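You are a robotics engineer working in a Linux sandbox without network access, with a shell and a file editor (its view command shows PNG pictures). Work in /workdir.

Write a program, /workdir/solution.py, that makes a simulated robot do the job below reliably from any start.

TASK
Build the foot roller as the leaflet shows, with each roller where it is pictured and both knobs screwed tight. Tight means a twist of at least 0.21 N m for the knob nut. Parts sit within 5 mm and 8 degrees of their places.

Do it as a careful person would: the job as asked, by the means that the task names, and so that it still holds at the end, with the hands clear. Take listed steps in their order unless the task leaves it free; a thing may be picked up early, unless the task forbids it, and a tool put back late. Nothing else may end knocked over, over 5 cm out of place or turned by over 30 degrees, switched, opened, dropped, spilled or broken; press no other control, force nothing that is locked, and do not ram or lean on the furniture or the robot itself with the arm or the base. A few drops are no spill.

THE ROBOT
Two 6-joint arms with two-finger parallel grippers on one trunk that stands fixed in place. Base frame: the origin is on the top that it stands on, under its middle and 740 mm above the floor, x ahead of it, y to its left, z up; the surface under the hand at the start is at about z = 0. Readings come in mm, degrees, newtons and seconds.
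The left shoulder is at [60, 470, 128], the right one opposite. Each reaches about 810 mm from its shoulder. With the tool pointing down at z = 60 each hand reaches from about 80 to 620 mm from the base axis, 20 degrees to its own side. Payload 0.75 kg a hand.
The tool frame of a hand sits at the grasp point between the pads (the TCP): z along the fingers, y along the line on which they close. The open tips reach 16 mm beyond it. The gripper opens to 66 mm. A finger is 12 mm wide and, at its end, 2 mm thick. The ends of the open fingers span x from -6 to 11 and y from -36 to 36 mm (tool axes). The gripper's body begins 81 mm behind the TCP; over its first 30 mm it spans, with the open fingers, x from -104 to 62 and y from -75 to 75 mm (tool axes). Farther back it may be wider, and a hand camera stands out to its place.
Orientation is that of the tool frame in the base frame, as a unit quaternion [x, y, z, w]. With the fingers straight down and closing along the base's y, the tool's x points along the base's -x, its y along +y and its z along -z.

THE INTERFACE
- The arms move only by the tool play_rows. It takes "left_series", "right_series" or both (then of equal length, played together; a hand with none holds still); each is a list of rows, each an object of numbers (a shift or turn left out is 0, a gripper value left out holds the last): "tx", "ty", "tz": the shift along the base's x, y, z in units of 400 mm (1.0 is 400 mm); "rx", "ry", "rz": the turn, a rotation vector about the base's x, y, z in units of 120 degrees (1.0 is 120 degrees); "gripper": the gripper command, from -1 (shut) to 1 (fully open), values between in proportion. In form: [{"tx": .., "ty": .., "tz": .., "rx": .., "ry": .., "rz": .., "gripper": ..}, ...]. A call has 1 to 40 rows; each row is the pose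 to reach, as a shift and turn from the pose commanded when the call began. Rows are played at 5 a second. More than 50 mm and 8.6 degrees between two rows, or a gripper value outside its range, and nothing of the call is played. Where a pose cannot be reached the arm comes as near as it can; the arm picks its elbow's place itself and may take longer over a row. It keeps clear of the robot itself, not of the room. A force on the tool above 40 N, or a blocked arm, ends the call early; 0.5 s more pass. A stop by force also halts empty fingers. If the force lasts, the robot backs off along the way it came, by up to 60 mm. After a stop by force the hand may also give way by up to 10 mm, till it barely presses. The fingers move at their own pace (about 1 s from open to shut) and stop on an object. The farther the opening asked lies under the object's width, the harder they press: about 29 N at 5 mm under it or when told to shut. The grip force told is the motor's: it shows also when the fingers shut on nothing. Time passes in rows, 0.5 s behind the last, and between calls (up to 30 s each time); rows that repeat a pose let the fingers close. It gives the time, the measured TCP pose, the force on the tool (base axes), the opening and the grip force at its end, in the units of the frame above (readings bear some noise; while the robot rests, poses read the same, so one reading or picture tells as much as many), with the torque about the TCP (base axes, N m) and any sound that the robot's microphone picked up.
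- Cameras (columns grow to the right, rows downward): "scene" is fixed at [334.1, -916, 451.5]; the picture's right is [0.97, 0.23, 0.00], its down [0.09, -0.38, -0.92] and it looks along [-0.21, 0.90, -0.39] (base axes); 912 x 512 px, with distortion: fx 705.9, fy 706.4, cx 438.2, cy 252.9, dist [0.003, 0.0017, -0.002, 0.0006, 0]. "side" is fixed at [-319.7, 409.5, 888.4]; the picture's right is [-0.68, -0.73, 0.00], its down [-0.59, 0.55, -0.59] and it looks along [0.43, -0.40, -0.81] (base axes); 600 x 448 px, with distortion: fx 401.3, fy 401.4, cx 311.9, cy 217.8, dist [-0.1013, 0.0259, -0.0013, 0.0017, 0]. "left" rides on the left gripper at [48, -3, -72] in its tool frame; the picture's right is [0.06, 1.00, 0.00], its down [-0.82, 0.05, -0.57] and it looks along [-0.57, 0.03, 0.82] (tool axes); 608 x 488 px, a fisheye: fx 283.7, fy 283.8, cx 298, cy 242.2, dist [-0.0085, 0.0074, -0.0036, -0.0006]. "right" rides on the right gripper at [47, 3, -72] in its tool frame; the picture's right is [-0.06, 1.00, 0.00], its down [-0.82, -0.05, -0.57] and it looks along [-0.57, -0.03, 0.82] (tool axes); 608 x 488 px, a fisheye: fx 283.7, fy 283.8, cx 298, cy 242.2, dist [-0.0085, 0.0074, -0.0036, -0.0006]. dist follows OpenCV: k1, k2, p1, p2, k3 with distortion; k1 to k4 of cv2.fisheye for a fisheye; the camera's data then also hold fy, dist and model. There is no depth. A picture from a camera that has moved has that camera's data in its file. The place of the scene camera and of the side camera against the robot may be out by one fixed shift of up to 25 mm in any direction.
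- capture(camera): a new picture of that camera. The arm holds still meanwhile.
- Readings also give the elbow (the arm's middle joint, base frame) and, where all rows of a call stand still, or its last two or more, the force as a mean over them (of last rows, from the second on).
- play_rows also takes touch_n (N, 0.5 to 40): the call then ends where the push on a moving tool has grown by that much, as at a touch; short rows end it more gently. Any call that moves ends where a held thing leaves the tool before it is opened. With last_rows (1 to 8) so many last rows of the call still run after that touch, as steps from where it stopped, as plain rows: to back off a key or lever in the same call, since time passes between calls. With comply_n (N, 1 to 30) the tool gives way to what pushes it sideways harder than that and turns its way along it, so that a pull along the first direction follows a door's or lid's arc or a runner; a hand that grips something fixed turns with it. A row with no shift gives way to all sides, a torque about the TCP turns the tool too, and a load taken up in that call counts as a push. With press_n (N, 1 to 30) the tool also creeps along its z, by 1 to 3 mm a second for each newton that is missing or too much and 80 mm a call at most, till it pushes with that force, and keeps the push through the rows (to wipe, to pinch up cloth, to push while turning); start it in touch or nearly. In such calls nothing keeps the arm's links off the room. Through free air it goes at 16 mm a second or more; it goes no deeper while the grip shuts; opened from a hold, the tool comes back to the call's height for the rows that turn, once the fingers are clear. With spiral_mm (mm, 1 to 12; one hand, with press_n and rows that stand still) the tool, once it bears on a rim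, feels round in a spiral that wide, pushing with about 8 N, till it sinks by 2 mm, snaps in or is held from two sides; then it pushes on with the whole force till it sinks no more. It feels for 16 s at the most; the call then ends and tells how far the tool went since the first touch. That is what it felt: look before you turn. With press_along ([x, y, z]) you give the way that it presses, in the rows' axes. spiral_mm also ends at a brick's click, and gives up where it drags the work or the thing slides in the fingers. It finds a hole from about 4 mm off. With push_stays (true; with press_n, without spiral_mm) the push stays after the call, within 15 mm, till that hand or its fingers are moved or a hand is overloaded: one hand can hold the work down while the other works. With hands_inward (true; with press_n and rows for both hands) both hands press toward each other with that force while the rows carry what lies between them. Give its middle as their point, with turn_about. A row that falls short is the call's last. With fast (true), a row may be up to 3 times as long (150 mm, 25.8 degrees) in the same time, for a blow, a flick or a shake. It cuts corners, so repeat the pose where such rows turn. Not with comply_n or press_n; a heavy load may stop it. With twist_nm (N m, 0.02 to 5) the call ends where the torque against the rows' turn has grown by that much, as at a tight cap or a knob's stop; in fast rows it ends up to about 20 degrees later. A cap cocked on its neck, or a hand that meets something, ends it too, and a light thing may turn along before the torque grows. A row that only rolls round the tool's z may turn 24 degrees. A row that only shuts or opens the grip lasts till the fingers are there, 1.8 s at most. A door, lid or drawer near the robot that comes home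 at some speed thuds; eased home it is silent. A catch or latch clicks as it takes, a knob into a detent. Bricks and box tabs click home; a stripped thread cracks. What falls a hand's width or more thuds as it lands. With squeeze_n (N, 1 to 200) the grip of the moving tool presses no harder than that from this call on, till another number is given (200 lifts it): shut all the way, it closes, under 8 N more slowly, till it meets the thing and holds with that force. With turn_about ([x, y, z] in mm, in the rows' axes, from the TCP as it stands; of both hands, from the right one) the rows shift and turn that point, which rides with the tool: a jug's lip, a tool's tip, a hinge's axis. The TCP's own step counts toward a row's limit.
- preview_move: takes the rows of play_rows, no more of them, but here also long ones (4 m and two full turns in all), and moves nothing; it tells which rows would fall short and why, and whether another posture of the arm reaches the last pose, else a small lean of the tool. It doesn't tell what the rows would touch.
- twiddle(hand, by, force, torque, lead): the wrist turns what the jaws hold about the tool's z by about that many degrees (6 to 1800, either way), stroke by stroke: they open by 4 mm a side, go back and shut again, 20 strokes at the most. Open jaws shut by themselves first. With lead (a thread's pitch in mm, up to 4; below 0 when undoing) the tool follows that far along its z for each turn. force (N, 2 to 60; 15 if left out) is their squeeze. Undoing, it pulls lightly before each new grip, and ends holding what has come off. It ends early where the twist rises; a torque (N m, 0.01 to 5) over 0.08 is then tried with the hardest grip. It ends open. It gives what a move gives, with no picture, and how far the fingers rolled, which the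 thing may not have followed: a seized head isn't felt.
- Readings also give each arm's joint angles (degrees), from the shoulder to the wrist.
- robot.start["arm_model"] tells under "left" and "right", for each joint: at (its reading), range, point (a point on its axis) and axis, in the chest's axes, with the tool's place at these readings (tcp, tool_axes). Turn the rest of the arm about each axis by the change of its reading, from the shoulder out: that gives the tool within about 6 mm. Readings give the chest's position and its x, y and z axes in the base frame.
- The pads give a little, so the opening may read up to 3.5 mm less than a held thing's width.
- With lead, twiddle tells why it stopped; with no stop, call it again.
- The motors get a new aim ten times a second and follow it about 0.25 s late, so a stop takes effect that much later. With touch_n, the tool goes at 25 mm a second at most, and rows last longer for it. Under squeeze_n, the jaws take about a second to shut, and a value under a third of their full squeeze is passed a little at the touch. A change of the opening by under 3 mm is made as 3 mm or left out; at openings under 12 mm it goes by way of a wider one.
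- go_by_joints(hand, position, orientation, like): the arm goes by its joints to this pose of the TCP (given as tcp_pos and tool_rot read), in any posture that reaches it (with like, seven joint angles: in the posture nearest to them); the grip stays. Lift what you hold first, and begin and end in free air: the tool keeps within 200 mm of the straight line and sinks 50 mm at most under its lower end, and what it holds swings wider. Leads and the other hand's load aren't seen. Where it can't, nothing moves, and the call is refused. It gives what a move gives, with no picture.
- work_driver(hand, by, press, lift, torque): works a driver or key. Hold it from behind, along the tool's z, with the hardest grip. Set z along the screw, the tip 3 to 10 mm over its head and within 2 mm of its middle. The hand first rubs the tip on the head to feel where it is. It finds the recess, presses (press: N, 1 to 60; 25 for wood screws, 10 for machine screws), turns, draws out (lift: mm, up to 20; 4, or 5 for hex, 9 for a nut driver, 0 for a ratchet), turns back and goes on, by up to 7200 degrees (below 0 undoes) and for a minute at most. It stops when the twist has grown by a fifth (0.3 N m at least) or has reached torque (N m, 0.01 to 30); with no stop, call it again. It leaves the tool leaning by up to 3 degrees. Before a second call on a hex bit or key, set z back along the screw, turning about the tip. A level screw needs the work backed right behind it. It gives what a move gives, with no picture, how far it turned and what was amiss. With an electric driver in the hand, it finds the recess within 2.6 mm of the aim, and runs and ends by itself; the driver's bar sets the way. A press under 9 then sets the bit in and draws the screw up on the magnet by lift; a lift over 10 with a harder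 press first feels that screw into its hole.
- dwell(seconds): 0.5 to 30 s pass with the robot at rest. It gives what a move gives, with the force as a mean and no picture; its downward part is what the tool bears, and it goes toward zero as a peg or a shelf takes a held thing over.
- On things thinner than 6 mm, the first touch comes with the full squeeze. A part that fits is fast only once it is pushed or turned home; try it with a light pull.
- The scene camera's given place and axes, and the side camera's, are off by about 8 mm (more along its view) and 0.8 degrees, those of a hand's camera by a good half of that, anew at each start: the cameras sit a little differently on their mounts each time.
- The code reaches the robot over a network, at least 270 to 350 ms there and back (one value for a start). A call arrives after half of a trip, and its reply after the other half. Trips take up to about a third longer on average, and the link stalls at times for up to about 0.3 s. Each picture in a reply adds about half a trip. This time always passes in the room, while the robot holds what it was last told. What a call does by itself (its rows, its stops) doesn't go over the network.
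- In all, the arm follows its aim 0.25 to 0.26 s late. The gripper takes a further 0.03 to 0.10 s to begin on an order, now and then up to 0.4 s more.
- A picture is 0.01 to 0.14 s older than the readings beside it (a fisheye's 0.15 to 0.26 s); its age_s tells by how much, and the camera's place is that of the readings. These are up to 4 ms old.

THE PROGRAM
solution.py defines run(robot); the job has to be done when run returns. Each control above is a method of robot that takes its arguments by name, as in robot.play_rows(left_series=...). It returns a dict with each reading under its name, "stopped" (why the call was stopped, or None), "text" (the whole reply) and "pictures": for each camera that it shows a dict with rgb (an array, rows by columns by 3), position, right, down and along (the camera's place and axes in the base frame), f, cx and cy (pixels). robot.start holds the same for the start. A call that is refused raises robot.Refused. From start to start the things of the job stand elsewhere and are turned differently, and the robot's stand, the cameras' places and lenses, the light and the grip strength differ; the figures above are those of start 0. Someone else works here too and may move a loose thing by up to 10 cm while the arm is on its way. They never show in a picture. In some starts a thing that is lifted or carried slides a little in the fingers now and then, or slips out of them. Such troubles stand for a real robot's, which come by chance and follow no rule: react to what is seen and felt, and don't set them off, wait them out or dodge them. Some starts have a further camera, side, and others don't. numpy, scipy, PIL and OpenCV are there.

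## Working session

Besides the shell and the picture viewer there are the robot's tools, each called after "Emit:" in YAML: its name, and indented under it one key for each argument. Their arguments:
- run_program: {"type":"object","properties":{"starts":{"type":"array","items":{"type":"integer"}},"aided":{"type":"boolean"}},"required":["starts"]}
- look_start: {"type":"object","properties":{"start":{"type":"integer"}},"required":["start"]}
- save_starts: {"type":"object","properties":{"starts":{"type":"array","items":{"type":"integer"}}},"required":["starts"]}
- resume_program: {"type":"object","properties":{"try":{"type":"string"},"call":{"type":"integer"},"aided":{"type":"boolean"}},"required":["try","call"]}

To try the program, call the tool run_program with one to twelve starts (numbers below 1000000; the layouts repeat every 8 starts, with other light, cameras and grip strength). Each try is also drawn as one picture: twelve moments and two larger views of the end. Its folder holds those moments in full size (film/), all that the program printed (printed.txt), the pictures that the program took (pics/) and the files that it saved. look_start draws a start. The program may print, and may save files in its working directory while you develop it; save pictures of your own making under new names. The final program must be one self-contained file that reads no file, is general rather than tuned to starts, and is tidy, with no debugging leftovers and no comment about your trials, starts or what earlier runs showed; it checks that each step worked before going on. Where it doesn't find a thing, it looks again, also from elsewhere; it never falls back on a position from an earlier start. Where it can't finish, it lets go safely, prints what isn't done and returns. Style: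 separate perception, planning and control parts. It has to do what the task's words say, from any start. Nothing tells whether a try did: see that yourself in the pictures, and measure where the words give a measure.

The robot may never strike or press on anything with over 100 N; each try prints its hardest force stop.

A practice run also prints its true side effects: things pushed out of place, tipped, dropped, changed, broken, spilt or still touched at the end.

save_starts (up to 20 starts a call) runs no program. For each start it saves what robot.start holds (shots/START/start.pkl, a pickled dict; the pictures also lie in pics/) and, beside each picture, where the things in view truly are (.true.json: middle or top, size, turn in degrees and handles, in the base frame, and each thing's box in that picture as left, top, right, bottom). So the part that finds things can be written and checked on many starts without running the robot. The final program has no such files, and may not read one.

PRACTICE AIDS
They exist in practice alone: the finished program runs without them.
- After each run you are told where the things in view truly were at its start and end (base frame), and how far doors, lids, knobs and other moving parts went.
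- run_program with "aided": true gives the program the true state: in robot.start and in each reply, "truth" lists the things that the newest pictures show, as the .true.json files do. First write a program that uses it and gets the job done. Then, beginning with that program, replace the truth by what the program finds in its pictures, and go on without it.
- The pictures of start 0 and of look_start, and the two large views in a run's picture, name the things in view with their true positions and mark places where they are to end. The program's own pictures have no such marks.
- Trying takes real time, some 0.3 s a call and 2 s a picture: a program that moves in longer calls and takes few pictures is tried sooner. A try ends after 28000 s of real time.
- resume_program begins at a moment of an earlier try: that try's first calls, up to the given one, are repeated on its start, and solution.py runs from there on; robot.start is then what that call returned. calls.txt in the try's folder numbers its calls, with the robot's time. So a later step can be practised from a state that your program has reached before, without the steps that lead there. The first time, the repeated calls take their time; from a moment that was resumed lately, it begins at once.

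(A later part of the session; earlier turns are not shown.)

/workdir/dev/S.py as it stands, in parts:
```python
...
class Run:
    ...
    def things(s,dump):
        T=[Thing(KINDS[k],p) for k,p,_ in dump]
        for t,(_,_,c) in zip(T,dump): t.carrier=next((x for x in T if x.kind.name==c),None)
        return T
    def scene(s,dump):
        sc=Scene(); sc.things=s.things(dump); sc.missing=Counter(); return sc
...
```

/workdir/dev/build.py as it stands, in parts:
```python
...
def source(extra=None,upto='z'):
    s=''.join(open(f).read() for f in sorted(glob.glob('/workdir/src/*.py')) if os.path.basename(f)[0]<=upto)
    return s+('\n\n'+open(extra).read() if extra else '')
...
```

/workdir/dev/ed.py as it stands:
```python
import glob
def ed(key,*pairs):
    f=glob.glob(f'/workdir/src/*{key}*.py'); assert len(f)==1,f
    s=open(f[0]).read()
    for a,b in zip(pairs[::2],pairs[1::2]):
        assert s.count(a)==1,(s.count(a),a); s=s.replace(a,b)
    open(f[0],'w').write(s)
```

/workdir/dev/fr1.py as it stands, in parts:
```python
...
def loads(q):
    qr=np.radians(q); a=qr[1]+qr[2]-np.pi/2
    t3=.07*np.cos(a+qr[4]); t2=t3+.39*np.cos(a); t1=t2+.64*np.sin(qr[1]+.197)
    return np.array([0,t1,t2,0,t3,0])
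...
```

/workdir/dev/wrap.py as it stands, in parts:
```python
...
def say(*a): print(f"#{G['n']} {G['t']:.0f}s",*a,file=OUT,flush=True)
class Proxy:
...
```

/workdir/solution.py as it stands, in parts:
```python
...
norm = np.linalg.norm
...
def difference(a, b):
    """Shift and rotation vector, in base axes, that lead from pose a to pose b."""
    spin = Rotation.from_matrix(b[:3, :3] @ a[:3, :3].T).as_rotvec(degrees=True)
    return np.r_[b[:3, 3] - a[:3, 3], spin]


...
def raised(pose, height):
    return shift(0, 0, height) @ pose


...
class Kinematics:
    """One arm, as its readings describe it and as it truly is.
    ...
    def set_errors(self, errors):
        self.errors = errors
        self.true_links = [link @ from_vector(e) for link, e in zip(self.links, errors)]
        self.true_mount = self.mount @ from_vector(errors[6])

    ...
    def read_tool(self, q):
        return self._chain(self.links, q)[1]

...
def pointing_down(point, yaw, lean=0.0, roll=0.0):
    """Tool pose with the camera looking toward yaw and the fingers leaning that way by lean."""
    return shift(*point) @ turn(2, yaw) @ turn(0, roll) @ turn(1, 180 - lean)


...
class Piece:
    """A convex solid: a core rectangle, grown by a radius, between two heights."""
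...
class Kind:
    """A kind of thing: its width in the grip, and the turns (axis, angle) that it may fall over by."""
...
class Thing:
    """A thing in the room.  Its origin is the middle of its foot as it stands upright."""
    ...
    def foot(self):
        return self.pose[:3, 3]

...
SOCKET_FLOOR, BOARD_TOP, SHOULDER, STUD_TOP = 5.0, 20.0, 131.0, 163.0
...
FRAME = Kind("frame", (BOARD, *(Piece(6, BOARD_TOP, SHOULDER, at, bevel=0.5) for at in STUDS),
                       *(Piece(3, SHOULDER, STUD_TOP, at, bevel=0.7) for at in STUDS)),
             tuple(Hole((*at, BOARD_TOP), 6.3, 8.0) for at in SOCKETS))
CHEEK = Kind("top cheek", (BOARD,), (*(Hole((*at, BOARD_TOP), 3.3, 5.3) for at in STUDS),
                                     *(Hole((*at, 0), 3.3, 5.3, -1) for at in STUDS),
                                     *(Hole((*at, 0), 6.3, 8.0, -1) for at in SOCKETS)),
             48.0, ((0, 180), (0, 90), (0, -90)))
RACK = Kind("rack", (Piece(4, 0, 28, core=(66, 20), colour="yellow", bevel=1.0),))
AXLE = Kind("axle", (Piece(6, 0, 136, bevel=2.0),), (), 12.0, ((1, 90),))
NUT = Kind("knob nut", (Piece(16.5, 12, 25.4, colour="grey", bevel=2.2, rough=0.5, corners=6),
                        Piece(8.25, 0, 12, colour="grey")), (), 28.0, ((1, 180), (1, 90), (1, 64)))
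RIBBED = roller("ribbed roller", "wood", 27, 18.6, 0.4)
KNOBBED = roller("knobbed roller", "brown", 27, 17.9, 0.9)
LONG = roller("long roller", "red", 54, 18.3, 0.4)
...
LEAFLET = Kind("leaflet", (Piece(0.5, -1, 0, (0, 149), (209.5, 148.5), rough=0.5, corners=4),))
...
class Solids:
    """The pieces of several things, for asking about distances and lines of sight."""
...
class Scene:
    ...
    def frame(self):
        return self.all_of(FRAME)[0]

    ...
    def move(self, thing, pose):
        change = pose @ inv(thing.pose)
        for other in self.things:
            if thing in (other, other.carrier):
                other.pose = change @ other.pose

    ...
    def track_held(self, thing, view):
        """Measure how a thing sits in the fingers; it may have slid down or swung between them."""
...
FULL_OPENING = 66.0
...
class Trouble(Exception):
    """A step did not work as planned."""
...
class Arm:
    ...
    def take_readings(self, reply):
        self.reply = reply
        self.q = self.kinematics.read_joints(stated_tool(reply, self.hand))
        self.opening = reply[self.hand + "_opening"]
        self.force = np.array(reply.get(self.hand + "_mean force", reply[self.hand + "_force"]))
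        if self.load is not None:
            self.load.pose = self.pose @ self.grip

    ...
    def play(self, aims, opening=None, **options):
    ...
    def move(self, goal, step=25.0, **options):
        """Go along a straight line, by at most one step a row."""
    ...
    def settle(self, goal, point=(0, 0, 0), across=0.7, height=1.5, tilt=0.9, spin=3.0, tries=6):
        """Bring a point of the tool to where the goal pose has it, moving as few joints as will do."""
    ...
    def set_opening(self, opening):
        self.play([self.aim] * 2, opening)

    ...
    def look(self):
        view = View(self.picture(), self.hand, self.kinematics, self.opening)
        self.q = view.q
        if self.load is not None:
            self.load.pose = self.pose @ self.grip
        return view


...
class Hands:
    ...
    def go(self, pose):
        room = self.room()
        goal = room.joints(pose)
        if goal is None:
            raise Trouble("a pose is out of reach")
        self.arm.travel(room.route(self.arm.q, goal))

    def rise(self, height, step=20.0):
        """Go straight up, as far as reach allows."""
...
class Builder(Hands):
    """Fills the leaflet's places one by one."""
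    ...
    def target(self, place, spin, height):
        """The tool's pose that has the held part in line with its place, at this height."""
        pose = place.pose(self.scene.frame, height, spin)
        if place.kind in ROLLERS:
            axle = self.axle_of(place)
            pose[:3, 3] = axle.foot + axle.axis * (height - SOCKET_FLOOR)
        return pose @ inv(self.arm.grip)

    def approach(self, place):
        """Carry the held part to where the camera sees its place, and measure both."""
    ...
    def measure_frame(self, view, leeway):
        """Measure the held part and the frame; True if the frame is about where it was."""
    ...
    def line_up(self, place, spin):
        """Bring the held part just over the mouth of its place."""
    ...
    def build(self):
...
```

```bash
cd /workdir; tail -75 runs/013_start3/out.txt | cut -c1-420; ls runs/013_start3; ls runs/013_start3/film; tail -30 runs/013_start3/calls.txt | cut -c1-200
```

```text
#351 751s    track frame ok 0.64/194 [ 160.9   10.4    0.0 -110.2    0.0] d [ 0.9  2.9 -0.2] err[ 3.9  3.4 -0.5] ttilt 0 tyaw -110
#351 751s FILL knobbed roller of step 6
#351 751s  pick knobbed roller right [  30.5 -174.8   22.3  -90.0  158.0] cost 1.7
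#354 756s    track knobbed roller ok 0.79/74 [  30.1 -175.6    1.2    0.0    0.0] d [-0.4 -0.8 -0.1] err[4.1 1.4 0.7] ttilt 0 tyaw -77
#356 760s    track knobbed roller ok 0.69/209 [  30.0 -175.8    0.3    0.0    0.0] d [-0.1 -0.2 -0.9] err[ 4.0  1.2 -0.2] ttilt 0 tyaw -77
#357 762s    settle True 1 [ 0.7 -0.1  0.4] [-0.0  0.2 -0.1] F [-0.6  0.7  1.0]
#358 764s    settle True 0 [-0.4  0.9 -0.2] [0.1 0.2 0.5] F [-0.3  0.5  2.0]
#359 766s    grip 36.8
#362 772s    track_held knobbed roller ok 0.77/195 [  31.4 -178.0  182.2   -0.6    0.7] d [-0.6  0.5 -0.8] err[ 4.5  2.2 -0.3] ttilt 0 tyaw -88
#364 777s    track_held knobbed roller ok 0.73/193 [194.8  79.7 182.3 -20.1   0.2] d [-0.0  0.1 -0.1] err[ 2.8  3.7 -0.2] ttilt 1 tyaw -108
#364 777s    track frame ok 0.72/92 [ 160.2   10.9   -0.0 -110.6    0.0] d [-0.7  0.5 -0.1] err[ 3.2  3.9 -0.5] ttilt 0 tyaw -110
#364 777s    track_axle axle ok 0.75/60 [186.7  56.4   4.9  -0.0   1.0] d [ 0.2  0.1 -0.0] err[ 2.6  3.0 -0.1] ttilt 1 tyaw -80
#366 781s    settle True 0 [-0.2  0.3 -1.4] [ 0.2 -0.1  0.1] F [0.0 0.2 1.2]
#367 781s    track_held knobbed roller ok 0.73/194 [184.3  54.9 149.1 -20.7   0.2] d [-0.0  0.0  0.0] err[ 2.4  3.0 -0.4] ttilt 0 tyaw -109
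#368 785s    move miss [ 0.5 -0.5 -2.9  0.0 -0.1  0.1] F [1.0 0.5 0.8] foot [185.3  55.1 125.0] 
#369 787s    move miss [ 0.9  0.3  1.2  0.3 -0.2 -0.1] F [0.7 0.5 1.6] foot [186.1  56.2 110.2] 
#370 787s    track_held knobbed roller ok 0.60/148 [185.8  56.4 110.0 -20.7   1.1] d [0.0 0.4 0.2] err[ 2.6  3.2 -0.5] ttilt 1 tyaw -109
#375 795s    track frame ok 0.66/104 [ 160.0   11.1   -0.3 -110.9    0.0] d [-0.2  0.1 -0.3] err[ 3.0  4.1 -0.8] ttilt 0 tyaw -110
#375 795s FILL ribbed roller of step 6
#375 795s  pick ribbed roller left [  84.2  285.9   22.0 -135.0  158.0] cost 3.0
#379 809s    track ribbed roller ok 0.85/76 [ 84.3 286.1   1.0   0.0   0.0] d [0.1 0.2 0.1] err[0.3 0.1 0.5] ttilt 0 tyaw -92
#381 812s    track ribbed roller ok 0.75/211 [ 84.2 286.0   2.1   0.0   0.0] d [-0.1 -0.1  1.1] err[0.2 0.0 1.6] ttilt 0 tyaw -92
#382 814s    settle True 1 [0.3 0.2 0.2] [-0.1  0.1  0.1] F [-0.4 -0.1  1.6]
#384 818s    settle True 1 [-1.1 -0.1  1.2] [-0.2 -0.1 -0.6] F [ 1.4 -0.5  1.8]
#385 819s    grip 36.8
#388 826s    track_held ribbed roller ok 0.71/197 [ 83.7 283.6 184.8   0.5   0.6] d [-0.8 -0.2 -0.1] err[0.8 0.7 1.3] ttilt 0 tyaw -91
#390 834s    track_held ribbed roller ok 0.73/198 [ 154.6  -66.2  184.0 -125.7    0.0] d [ 0.0 -0.2 -0.3] err[4.6 2.8 0.5] ttilt 1 tyaw 136
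#390 834s    track frame ok 0.73/134 [ 160.4    9.0   -0.6 -109.7    0.0] d [ 0.5 -2.0 -0.2] err[ 3.4  2.0 -1.1] ttilt 0 tyaw -110
#390 834s    track_axle axle ok 0.70/60 [151.3 -42.7   4.3   0.0   0.4] d [-0.0  0.1  0.0] err[ 3.9  1.6 -0.7] ttilt 1 tyaw -78
#392 839s    settle True 0 [-0.3 -0.6  1.0] [-0.0  0.1 -0.1] F [ 0.0 -1.4  0.6]
#393 839s    track_held ribbed roller ok 0.68/198 [ 150.8  -41.5  146.2 -124.6    0.2] d [-0.1 -0.0 -0.0] err[4.9 2.5 0.7] ttilt 1 tyaw 137
#394 842s    move miss [0.2 0.5 1.4 0.1 0.1 0.0] F [-0.6  0.9  1.3] foot [150.8 -41.7 128.8] 
#395 845s    move miss [0.1 0.9 0.5 0.0 0.0 0.1] F [-0.1 -0.7  1.9] foot [150.8 -41.4 108.8] 
#396 845s    track_held ribbed roller ok 0.65/141 [ 150.7  -41.1  108.5 -124.7    0.4] d [-0.0  0.2  0.3] err[3.7 3.0 0.0] ttilt 1 tyaw 137
#401 853s    track frame ok 0.72/127 [ 159.6    9.1   -0.6 -109.2    0.0] d [-0.8  0.1  0.0] err[ 2.6  2.1 -1.1] ttilt 0 tyaw -110
#401 853s FILL top cheek
#401 853s  pick top cheek right [ 267.5 -286.7   21.1  -96.7  170.0] cost 3.4
#405 866s    track top cheek ok 0.85/146 [ 267.1 -287.3    1.3  -96.7    0.0] d [-0.4 -0.6  0.2] err[4.1 2.7 1.3] ttilt 0 tyaw -97
#407 870s    track top cheek ok 0.77/177 [ 266.7 -287.5    0.6  -96.6    0.0] d [-0.4 -0.2 -0.7] err[3.7 2.5 0.6] ttilt 0 tyaw -97
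#407 870s    settle True 0 [-0.8 -0.8 -0.2] [0.1 0.1 0.2] F [-0.0  0.4  1.5]
#409 874s    settle True 1 [-0.1 -0.6 -0.3] [-0.2 -0.4 -0.2] F [-0.3  1.0  1.3]
#410 875s    grip 47.2
#413 882s    track_held top cheek ok 0.66/154 [ 264.0 -290.2  182.2  -96.7    0.7] d [-0.6  0.7  0.1] err[4.1 2.8 0.2] ttilt 0 tyaw -97
#415 887s    track_held top cheek ok 0.66/154 [ 249.4   11.1  197.2 -108.8    0.2] d [0.1 0.1 0.0] err[2.3 3.2 0.2] ttilt 1 tyaw -109
#415 887s    track frame ok 0.65/21 [ 160.4   11.3   -0.5 -110.2    0.0] d [0.8 2.1 0.0] err[ 3.4  4.3 -1.0] ttilt 0 tyaw -110
#420 896s    settle True 3 [-0.4  0.5  0.9] [ 0.2  0.2 -0.1] F [-0.7 -3.8 -2.2]
#421 896s    track_held top cheek ok 0.62/154 [ 160.7   10.7  168.5 -110.1    0.3] d [-0.0 -0.0 -0.0] err[2.7 1.7 0.5] ttilt 1 tyaw -110
#422 900s    move miss [-0.5 -0.4  1.4 -0.0  0.1 -0.2] F [0.2 1.0 0.4] foot [159.9  10.9 150.9] 
#423 902s    move miss [ 0.2  0.1  2.3 -0.1 -0.1 -0.1] F [-1.0 -1.9  2.2] foot [160.6  11.4 132.8] 
#424 902s    track_held top cheek ok 0.67/142 [ 160.6   11.2  132.4 -110.2    0.7] d [-0.0  0.0  0.1] err[2.6 2.3 0.4] ttilt 1 tyaw -110
#429 909s    track frame FAIL 0.65/14 [ 160.4   11.3   -0.5 -110.2    0.0] d [0.0 0.0 0.0] err[ 2.4  3.3 -1.0] ttilt 0 tyaw -110
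#429 909s    relocate frame FAIL 0.34/27 [ 160.4   11.3   -0.5 -110.2    0.0] d [0.0 0.0 0.0] err[ 2.4  3.3 -1.0] ttilt 0 tyaw -110
#429 909s FILL left knob nut
#429 909s  pick knob nut left [ 54.4  97.0  21.5   9.4 180.0] cost 4.5
#433 927s    track knob nut ok 0.68/38 [ 53.8  96.6   0.5 -23.9   0.0] d [-0.6 -0.4 -0.0] err[1.8 0.6 0.2] ttilt 0 tyaw -72
#435 931s    track knob nut ok 0.68/85 [ 53.9  96.7   0.4 -25.7   0.0] d [ 0.1  0.1 -0.1] err[1.9 0.7 0.1] ttilt 0 tyaw -72
#436 932s    settle True 1 [-0.4 -0.3  0.3] [ 0.0 -0.2  0.1] F [ 0.2 -0.8  0.9]
#438 936s    settle True 1 [ 0.5 -0.3  0.1] [ 0.2  0.3 -0.1] F [ 0.9 -0.4  2.0]
#439 938s    grip 30.2
#442 944s    track_held knob nut ok 0.75/65 [ 51.8  97.4 184.2 -26.2   0.4] d [ 0.5 -0.4  1.1] err[2.8 0.4 0.9] ttilt 0 tyaw -72
#444 952s    track_held knob nut ok 0.64/66 [198.6  83.4 177.6  85.1   0.4] d [ 0.1 -0.2 -0.4] err[ 3.7  2.4 -0.7] ttilt 0 tyaw 39
#444 952s    track frame ok 0.62/28 [ 160.2   11.5   -0.8 -110.6    0.0] d [-0.2  0.2 -0.2] err[ 2.2  3.5 -1.3] ttilt 0 tyaw -110
#449 959s    settle True 3 [-0.2 -0.0  0.7] [-0.2  0.5  0.1] F [ 0.4 -2.0 -0.2]
#450 959s    track_held knob nut ok 0.74/66 [188.7 104.8 168.9  84.3   0.5] d [-0.2  0.2  0.3] err[3.6 1.8 0.6] ttilt 1 tyaw 38
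#451 963s    move miss [ 0.0  0.0  0.9 -0.0  0.0 -0.2] F [ 0.0 -0.3  9.0] foot [188.6 104.2 157.2] 
#453 1032s     twiddle fingers rolled: 1060.0|strokes: 7
#453 1032s     tw {'hand': 'left', 'by': 1800, 'force': 15, 'torque': 0.35, 'lead': 1.0} [0.02, 0.01, 0.01] [0.4, 0.6, -1.1] [187.6, 105.2, 167.9] 47.5
#455 1098s     twiddle fingers rolled: 900.0|strokes: 6
#455 1098s     tw {'hand': 'left', 'by': 1800, 'force': 15, 'torque': 0.35, 'lead': 1.0} [0.02, 0.03, 0.0] [0.2, -1.3, 0.3] [191.5, 107.0, 169.8] 44.0
#457 1137s     twiddle fingers rolled: 230.0|strokes: 4|stopped: the twist at the wrist rose to the torque asked for
#457 1137s     tw {'hand': 'left', 'by': 1800, 'force': 15, 'torque': 0.35, 'lead': 1.0} [0.0, 0.0, 0.0] [-0.6, 0.8, 1.4] [197.4, 106.4, 169.0] 45.2
#459 1159s     twiddle fingers rolled: 77.0|strokes: 2|stopped: the grip shut on nothing
#459 1159s     tw {'hand': 'left', 'by': 1800, 'force': 15, 'torque': 0.35, 'lead': 1.0} [0.0, 0.0, 0.02] [0.1, 0.0, 1.0] [202.6, 102.5, 170.7] 0.0
#461 1162s     twiddle fingers rolled: 0.0|strokes: 0|stopped: the jaws are shut, and hold nothing
#461 1162s     tw {'hand': 'left', 'by': 1800, 'force': 15, 'torque': 0.35, 'lead': 1.0} [-0.05, -0.02, 0.02] [-0.6, -0.1, -0.1] [202.6, 102.7, 170.5] 0.0
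cal.pkl
calls.txt
film
film.png
out.txt
pics
printed.txt
solution.py
00_0s.png
01_39s.png
02_77s.png
03_117s.png
04_172s.png
05_245s.png
06_387s.png
07_535s.png
08_697s.png
09_819s.png
10_1032s.png
11_1162s.png
433 927.4 s capture
434 930.7 s play_rows
435 931.0 s capture
436 932.5 s play_rows
437 935.0 s play_rows
438 936.3 s play_rows
439 937.9 s play_rows
440 940.8 s play_rows
441 944.3 s play_rows
442 944.6 s capture
443 951.5 s play_rows
444 951.8 s capture
445 953.9 s play_rows
446 955.4 s play_rows
447 956.6 s play_rows
448 957.9 s play_rows
449 959.2 s play_rows
450 959.5 s capture
451 962.7 s play_rows
452 963.0 s capture
453 1032.4 s twiddle
454 1032.8 s capture
455 1098.1 s twiddle
456 1098.4 s capture
457 1136.6 s twiddle
458 1136.9 s capture
459 1158.6 s twiddle
460 1159.0 s capture
461 1161.5 s twiddle
462 1161.9 s capture
```

View /workdir/runs/013_start3/film.png

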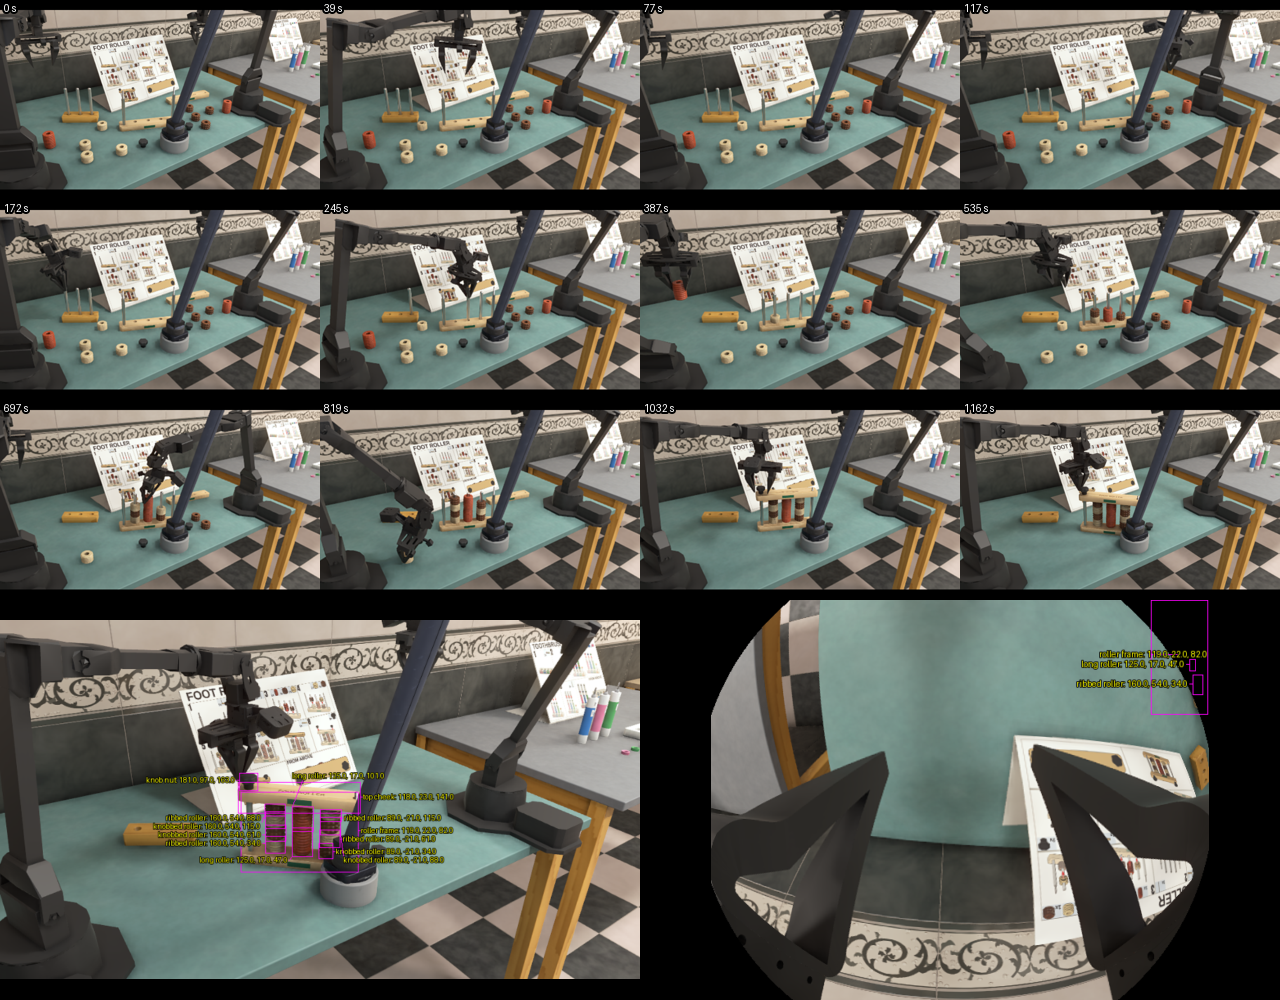

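View /workdir/runs/013_start3/film/10_1032s.png

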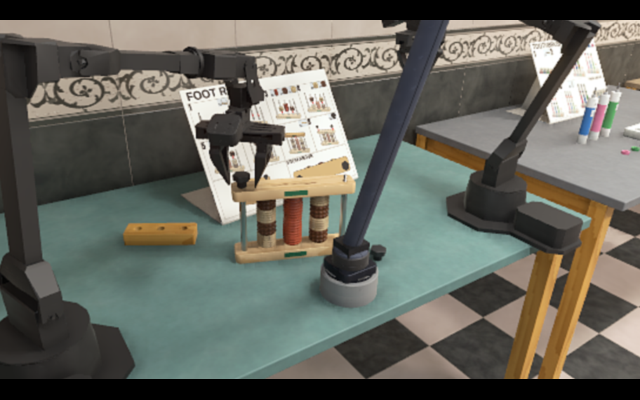

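```bash
cd /workdir/dev; cat > resume.py <<'E'
"""python3 resume.py RUN CALL [extra.py ...] : builds a solution.py that goes on from that state"""
import sys,pickle,base64,build,json
import numpy as np
run,call=sys.argv[1],int(sys.argv[2])
c=pickle.load(open(f'/workdir/runs/{run}/cal.pkl','rb'))
assert call in c['states'],sorted(c['states'])
blob=base64.b64encode(pickle.dumps(dict({k:c[k] for k in('err','mount','bias','sh')},state=c['states'][call],n=call))).decode()
s=build.source('wrap.py')+f"\nRES=pickle.loads(__import__('base64').b64decode('{blob}'))\n"+'''
KINDS={k.name:k for k in (AXLE,NUT,RIBBED,KNOBBED,LONG,CHEEK,FRAME,RACK,LEAFLET)}
def make_kinematics(start,h):
    k=Kinematics(RES['sh'][h]); k.mount=RES['mount'][h]; k.camera_bias=RES['bias'][h]; k.set_errors(RES['err'][h]); return k
def _restore(s):
    st=RES['state']; T=[Thing(KINDS[k],p) for k,p,_ in st['things']]
    for t,(_,_,c) in zip(T,st['things']): t.carrier=next((x for x in T if x.kind.name==c),None)
    s.scene.things=T; s.scene.missing=Counter(KINDS[k] for k in st['missing'])
    for k,v in st.get('scene_extra',{}).items(): setattr(s.scene,k,v)
    for p,d in zip(s.places,st['done']):
        p.done=d
        c=[t for t in T if t.kind is p.kind and t.carrier is s.scene.frame and norm(t.foot-p.pose(s.scene.frame,p.foot[2])[:3,3])<12]
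        p.part=c[0] if c else None
    s.arm=s.arms[st['hand']]
    for h,a in s.arms.items(): a.aim=st['aim'][h]
    if st['load']: s.arm.grip=st['load'][1]; s.arm.load=Thing(KINDS[st['load'][0]],s.arm.pose@s.arm.grip)
Builder.survey=_restore
_P=Proxy.__init__
def _p(s,r):
    _P(s,r); G['n']=RES['n']; s.start=s.dwell(seconds=0.5)
Proxy.__init__=_p
'''+''.join('\n'+open(f).read() for f in sys.argv[3:])
compile(s,'s','exec'); open('/workdir/solution.py','w').write(s)
E
python3 - <<'E'
from ed import ed
ed('m_arm','''        rows = []
        for aim in aims:
            step = difference(start, self.kinematics.read_tool(aim)) / np.repeat([400, 120], 3)
            rows.append(dict(zip(("tx", "ty", "tz", "rx", "ry", "rz"), map(float, step))))
            if opening is not None:
                rows[-1]["gripper"] = float(np.clip(2 * opening / FULL_OPENING - 1, -1, 1))
        self.take_readings(self.robot.play_rows(**{self.hand + "_series": rows}, **options))
''','''        rows = []
        for aim in aims:
            step = difference(start, self.kinematics.read_tool(aim)) / np.repeat([400, 120], 3)
            rows.append(dict(zip(("tx", "ty", "tz", "rx", "ry", "rz"), map(float, step))))
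            if opening is not None:
                rows[-1]["gripper"] = float(np.clip(2 * opening / FULL_OPENING - 1, -1, 1))
        try:
            self.take_readings(self.robot.play_rows(**{self.hand + "_series": rows}, **options))
        except self.robot.Refused as refusal:
            raise Trouble(f"a move was refused: {refusal}") from refusal
''','''        aims += aims[-1:] * rest
''','''        aims = self._within_row_limits(aims + aims[-1:] * rest)
''','''    @staticmethod
    def _eased(length):''','''    def _within_row_limits(self, aims):
        rows = []
        for a, b in zip([self.aim] + aims, aims):
            way = difference(self.kinematics.read_tool(a), self.kinematics.read_tool(b))
            rows += list(np.linspace(a, b, int(max(norm(way[:3]) / 46, norm(way[3:]) / 8)) + 2)[1:])
        return rows

    @staticmethod
    def _eased(length):''')
ed('h_plan','''TURRET = Solids(''','''OTHER_HAND = Kind("hand", (Piece(4, -45, 16, core=(12, 34)), Piece(11, -102, -45, core=(15, 65)),
                           Piece(14, -137, -95, (-65, 0), (27, 10)), Piece(16, -98, -66, (51, 0)),
                           Piece(40, -250, -102)))
TURRET = Solids(''')
E
cat > x_nut1.py <<'E'
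def tq(arm):
    return np.array(arm.reply[arm.hand+'_torque'])@arm.kinematics.read_tool(arm.q)[:3,2]
def rep(tag,arm): say('    ',tag,f'q6 {arm.q[5]:.2f} aim {arm.aim[5]:.2f} tq {tq(arm):.3f} open {arm.opening} F',arm.force,'tcp',arm.pose[:3,3],arm.reply.get(arm.hand+'_finger_force'))
def roll(arm,angle,step=20,**o):
    n=int(np.ceil(abs(angle)/step)); arm.play([arm.aim+np.r_[0,0,0,0,0,angle*k/n] for k in range(1,n+1)],**o); rep(f'roll {angle}',arm)
def _screw(self,place):
    arm=self.arm; scene=self.scene
    delivery=self.approach(place)
    self.line_up(place,delivery.spin)
    arm.move(self.target(place,delivery.spin,STUD_TOP-6),2.5,lead=1,touching=True)
    nut=arm.load; arm.load=None; rep('placed',arm)
    def height():
        v=arm.look(); t=Thing(NUT,arm.pose@arm.grip); scene.track_held(t,v)
    for k in range(3):
        roll(arm,120,12); height(); arm.set_opening(44); rep('open',arm); roll(arm,-120,22); arm.set_opening(0); rep('shut',arm)
    other=self.arms['right' if arm.hand=='left' else 'left']
    scene.things.append(Thing(OTHER_HAND,arm.pose)); self.arm=other
    end=-np.sign(place.foot[0]); local=pointing_down((end*80,0,147),90+90*end,35)
    other.set_opening(66)
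    self.go(raised(scene.frame.pose@local,55)); self.measure_frame(other.look(),10)
    pose=scene.frame.pose@local
    other.settle(raised(pose,55),across=1.6,height=5,tilt=1.2,spin=1.5,tries=3)
    other.move(pose,9,lead=1); other.settle(pose,across=1.0,height=1.8,tilt=1.2,spin=1,tries=4)
    other.set_opening(0); rep('steady',other); self.measure_frame(other.look(),10)
    scene.things.pop(); self.arm=arm
    for k in range(10):
        roll(arm,120,6,twist_nm=0.1); height()
        if arm.reply['stopped']: break
        arm.set_opening(44); roll(arm,-120,22); arm.set_opening(0); rep('shut',arm)
    say(arm.reply['text'])
    arm.play([arm.aim]*3); rep('still',arm)
    arm.set_opening(44); rep('open',arm); roll(arm,-60,22); arm.set_opening(0); rep('shut',arm)
    for k in range(22):
        roll(arm,3 if k<14 else 8,2)
    height(); arm.set_opening(46); rep('open',arm); self.rise(40); arm.look()
    self.arm=other; self.measure_frame(other.look(),10); other.set_opening(66); self.rise(50); self.measure_frame(other.look(),10)
    raise SystemExit
Builder.screw=_screw
E
python3 resume.py 013_start3 429 x_nut1.py
```

```text
(no output)
```

Emit:
resume_program:
  try: "013_start3"
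  call: 429
  aided: true

```text
start 3: the program ran to its end; ended at 1008 s after 39 calls; force stops 0; side effects: none; picture: runs/014_start3/film.png
truly, at the start (base frame, mm): roller frame middle [158.0, 7.0, 82.0], turned -111.0 degrees; axle middle [365.0, 258.0, 73.0], turned -120.0 degrees; axle middle [342.0, 218.0, 73.0], turned -120.0 degrees; axle middle [319.0, 178.0, 73.0], turned -120.0 degrees; ribbed roller middle [58.0, 176.0, 14.0], turned -101.0 degrees; knobbed roller middle [26.0, -177.0, 14.0], turned -77.0 degrees; knobbed roller middle [104.0, -277.0, 14.0], turned -89.0 degrees; ribbed roller middle [84.0, 286.0, 14.0], turned -92.0 degrees; ribbed roller middle [232.0, 171.0, 14.0], turned -84.0 degrees; knobbed roller middle [93.0, -185.0, 14.0], turned -115.0 degrees; knobbed roller middle [166.0, -213.0, 14.0], turned -90.0 degrees; ribbed roller middle [146.0, 269.0, 14.0], turned -122.0 degrees; long roller middle [221.0, 367.0, 27.0], turned -57.0 degrees; long roller middle [71.0, -347.0, 27.0], turned -86.0 degrees; top cheek middle [263.0, -290.0, 10.0], turned -97.0 degrees; knob nut middle [52.0, 96.0, 13.0], turned -72.0 degrees
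truly, at the end (base frame, mm): roller frame middle [158.0, 8.0, 82.0], turned -110.0 degrees; axle middle [148.0, -43.0, 73.0], turned -78.0 degrees; axle middle [166.0, 5.0, 73.0], turned -80.0 degrees; axle middle [184.0, 54.0, 73.0], turned -80.0 degrees; ribbed roller middle [183.0, 54.0, 88.0], turned -119.0 degrees; knobbed roller middle [183.0, 54.0, 115.0], turned -110.0 degrees; knobbed roller middle [147.0, -43.0, 34.0], turned -76.0 degrees; ribbed roller middle [147.0, -44.0, 115.0], turned 135.0 degrees; ribbed roller middle [147.0, -43.0, 61.0], turned -151.0 degrees; knobbed roller middle [147.0, -43.0, 88.0], turned -120.0 degrees; knobbed roller middle [183.0, 54.0, 61.0], turned -69.0 degrees; ribbed roller middle [184.0, 54.0, 34.0], turned 174.0 degrees; long roller middle [166.0, 6.0, 47.0], turned -126.0 degrees; long roller middle [165.0, 6.0, 101.0], turned 61.0 degrees; top cheek middle [158.0, 9.0, 141.0], turned -111.0 degrees; knob nut middle [52.0, 96.0, 13.0], turned -72.0 degrees
no axle can be fetched
no axle can be fetched
no axle can be fetched
no axle can be fetched
```

```bash
cd /workdir/dev; grep -n "_within_row_limits" ../src/m_arm.py; python3 - <<'E'
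from ed import ed
ed('p_job','''        for place in self.places:
            for attempt in range(4):''','''        for place in self.places:
            if place.done:
                continue
            for attempt in range(4):''')
E
python3 resume.py 013_start3 429 x_nut1.py
```

```text
78:        aims = self._within_row_limits(aims + aims[-1:] * rest)
91:    def _within_row_limits(self, aims):
```

Emit:
resume_program:
  try: "013_start3"
  call: 429
  aided: true

```text
start 3: the program ran to its end; ended at 1155 s after 126 calls; force stops 0; side effects: none; picture: runs/015_start3/film.png
truly, at the start (base frame, mm): roller frame middle [158.0, 7.0, 82.0], turned -111.0 degrees; axle middle [365.0, 258.0, 73.0], turned -120.0 degrees; axle middle [342.0, 218.0, 73.0], turned -120.0 degrees; axle middle [319.0, 178.0, 73.0], turned -120.0 degrees; ribbed roller middle [58.0, 176.0, 14.0], turned -101.0 degrees; knobbed roller middle [26.0, -177.0, 14.0], turned -77.0 degrees; knobbed roller middle [104.0, -277.0, 14.0], turned -89.0 degrees; ribbed roller middle [84.0, 286.0, 14.0], turned -92.0 degrees; ribbed roller middle [232.0, 171.0, 14.0], turned -84.0 degrees; knobbed roller middle [93.0, -185.0, 14.0], turned -115.0 degrees; knobbed roller middle [166.0, -213.0, 14.0], turned -90.0 degrees; ribbed roller middle [146.0, 269.0, 14.0], turned -122.0 degrees; long roller middle [221.0, 367.0, 27.0], turned -57.0 degrees; long roller middle [71.0, -347.0, 27.0], turned -86.0 degrees; top cheek middle [263.0, -290.0, 10.0], turned -97.0 degrees; knob nut middle [52.0, 96.0, 13.0], turned -72.0 degrees
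truly, at the end (base frame, mm): roller frame middle [158.0, 11.0, 82.0], turned -112.0 degrees; ribbed roller middle [184.0, 56.0, 88.0], turned -120.0 degrees; knobbed roller middle [184.0, 56.0, 115.0], turned -111.0 degrees; knobbed roller middle [146.0, -40.0, 34.0], turned -77.0 degrees; ribbed roller middle [146.0, -41.0, 115.0], turned 134.0 degrees; ribbed roller middle [146.0, -41.0, 61.0], turned -153.0 degrees; knobbed roller middle [146.0, -41.0, 88.0], turned -121.0 degrees; knobbed roller middle [184.0, 56.0, 61.0], turned -70.0 degrees; ribbed roller middle [185.0, 56.0, 34.0], turned 173.0 degrees; long roller middle [166.0, 8.0, 47.0], turned -127.0 degrees; long roller middle [165.0, 8.0, 101.0], turned 59.0 degrees; top cheek middle [158.0, 11.0, 141.0], turned -111.0 degrees; knob nut middle [188.0, 103.0, 165.0], turned 175.0 degrees; knob nut middle [51.0, -112.0, 13.0], turned -69.0 degrees; drilled block middle [342.0, 219.0, 13.0], turned -120.0 degrees; foot roller leaflet middle [449.0, -109.0, 133.0], turned -83.0 degrees
```

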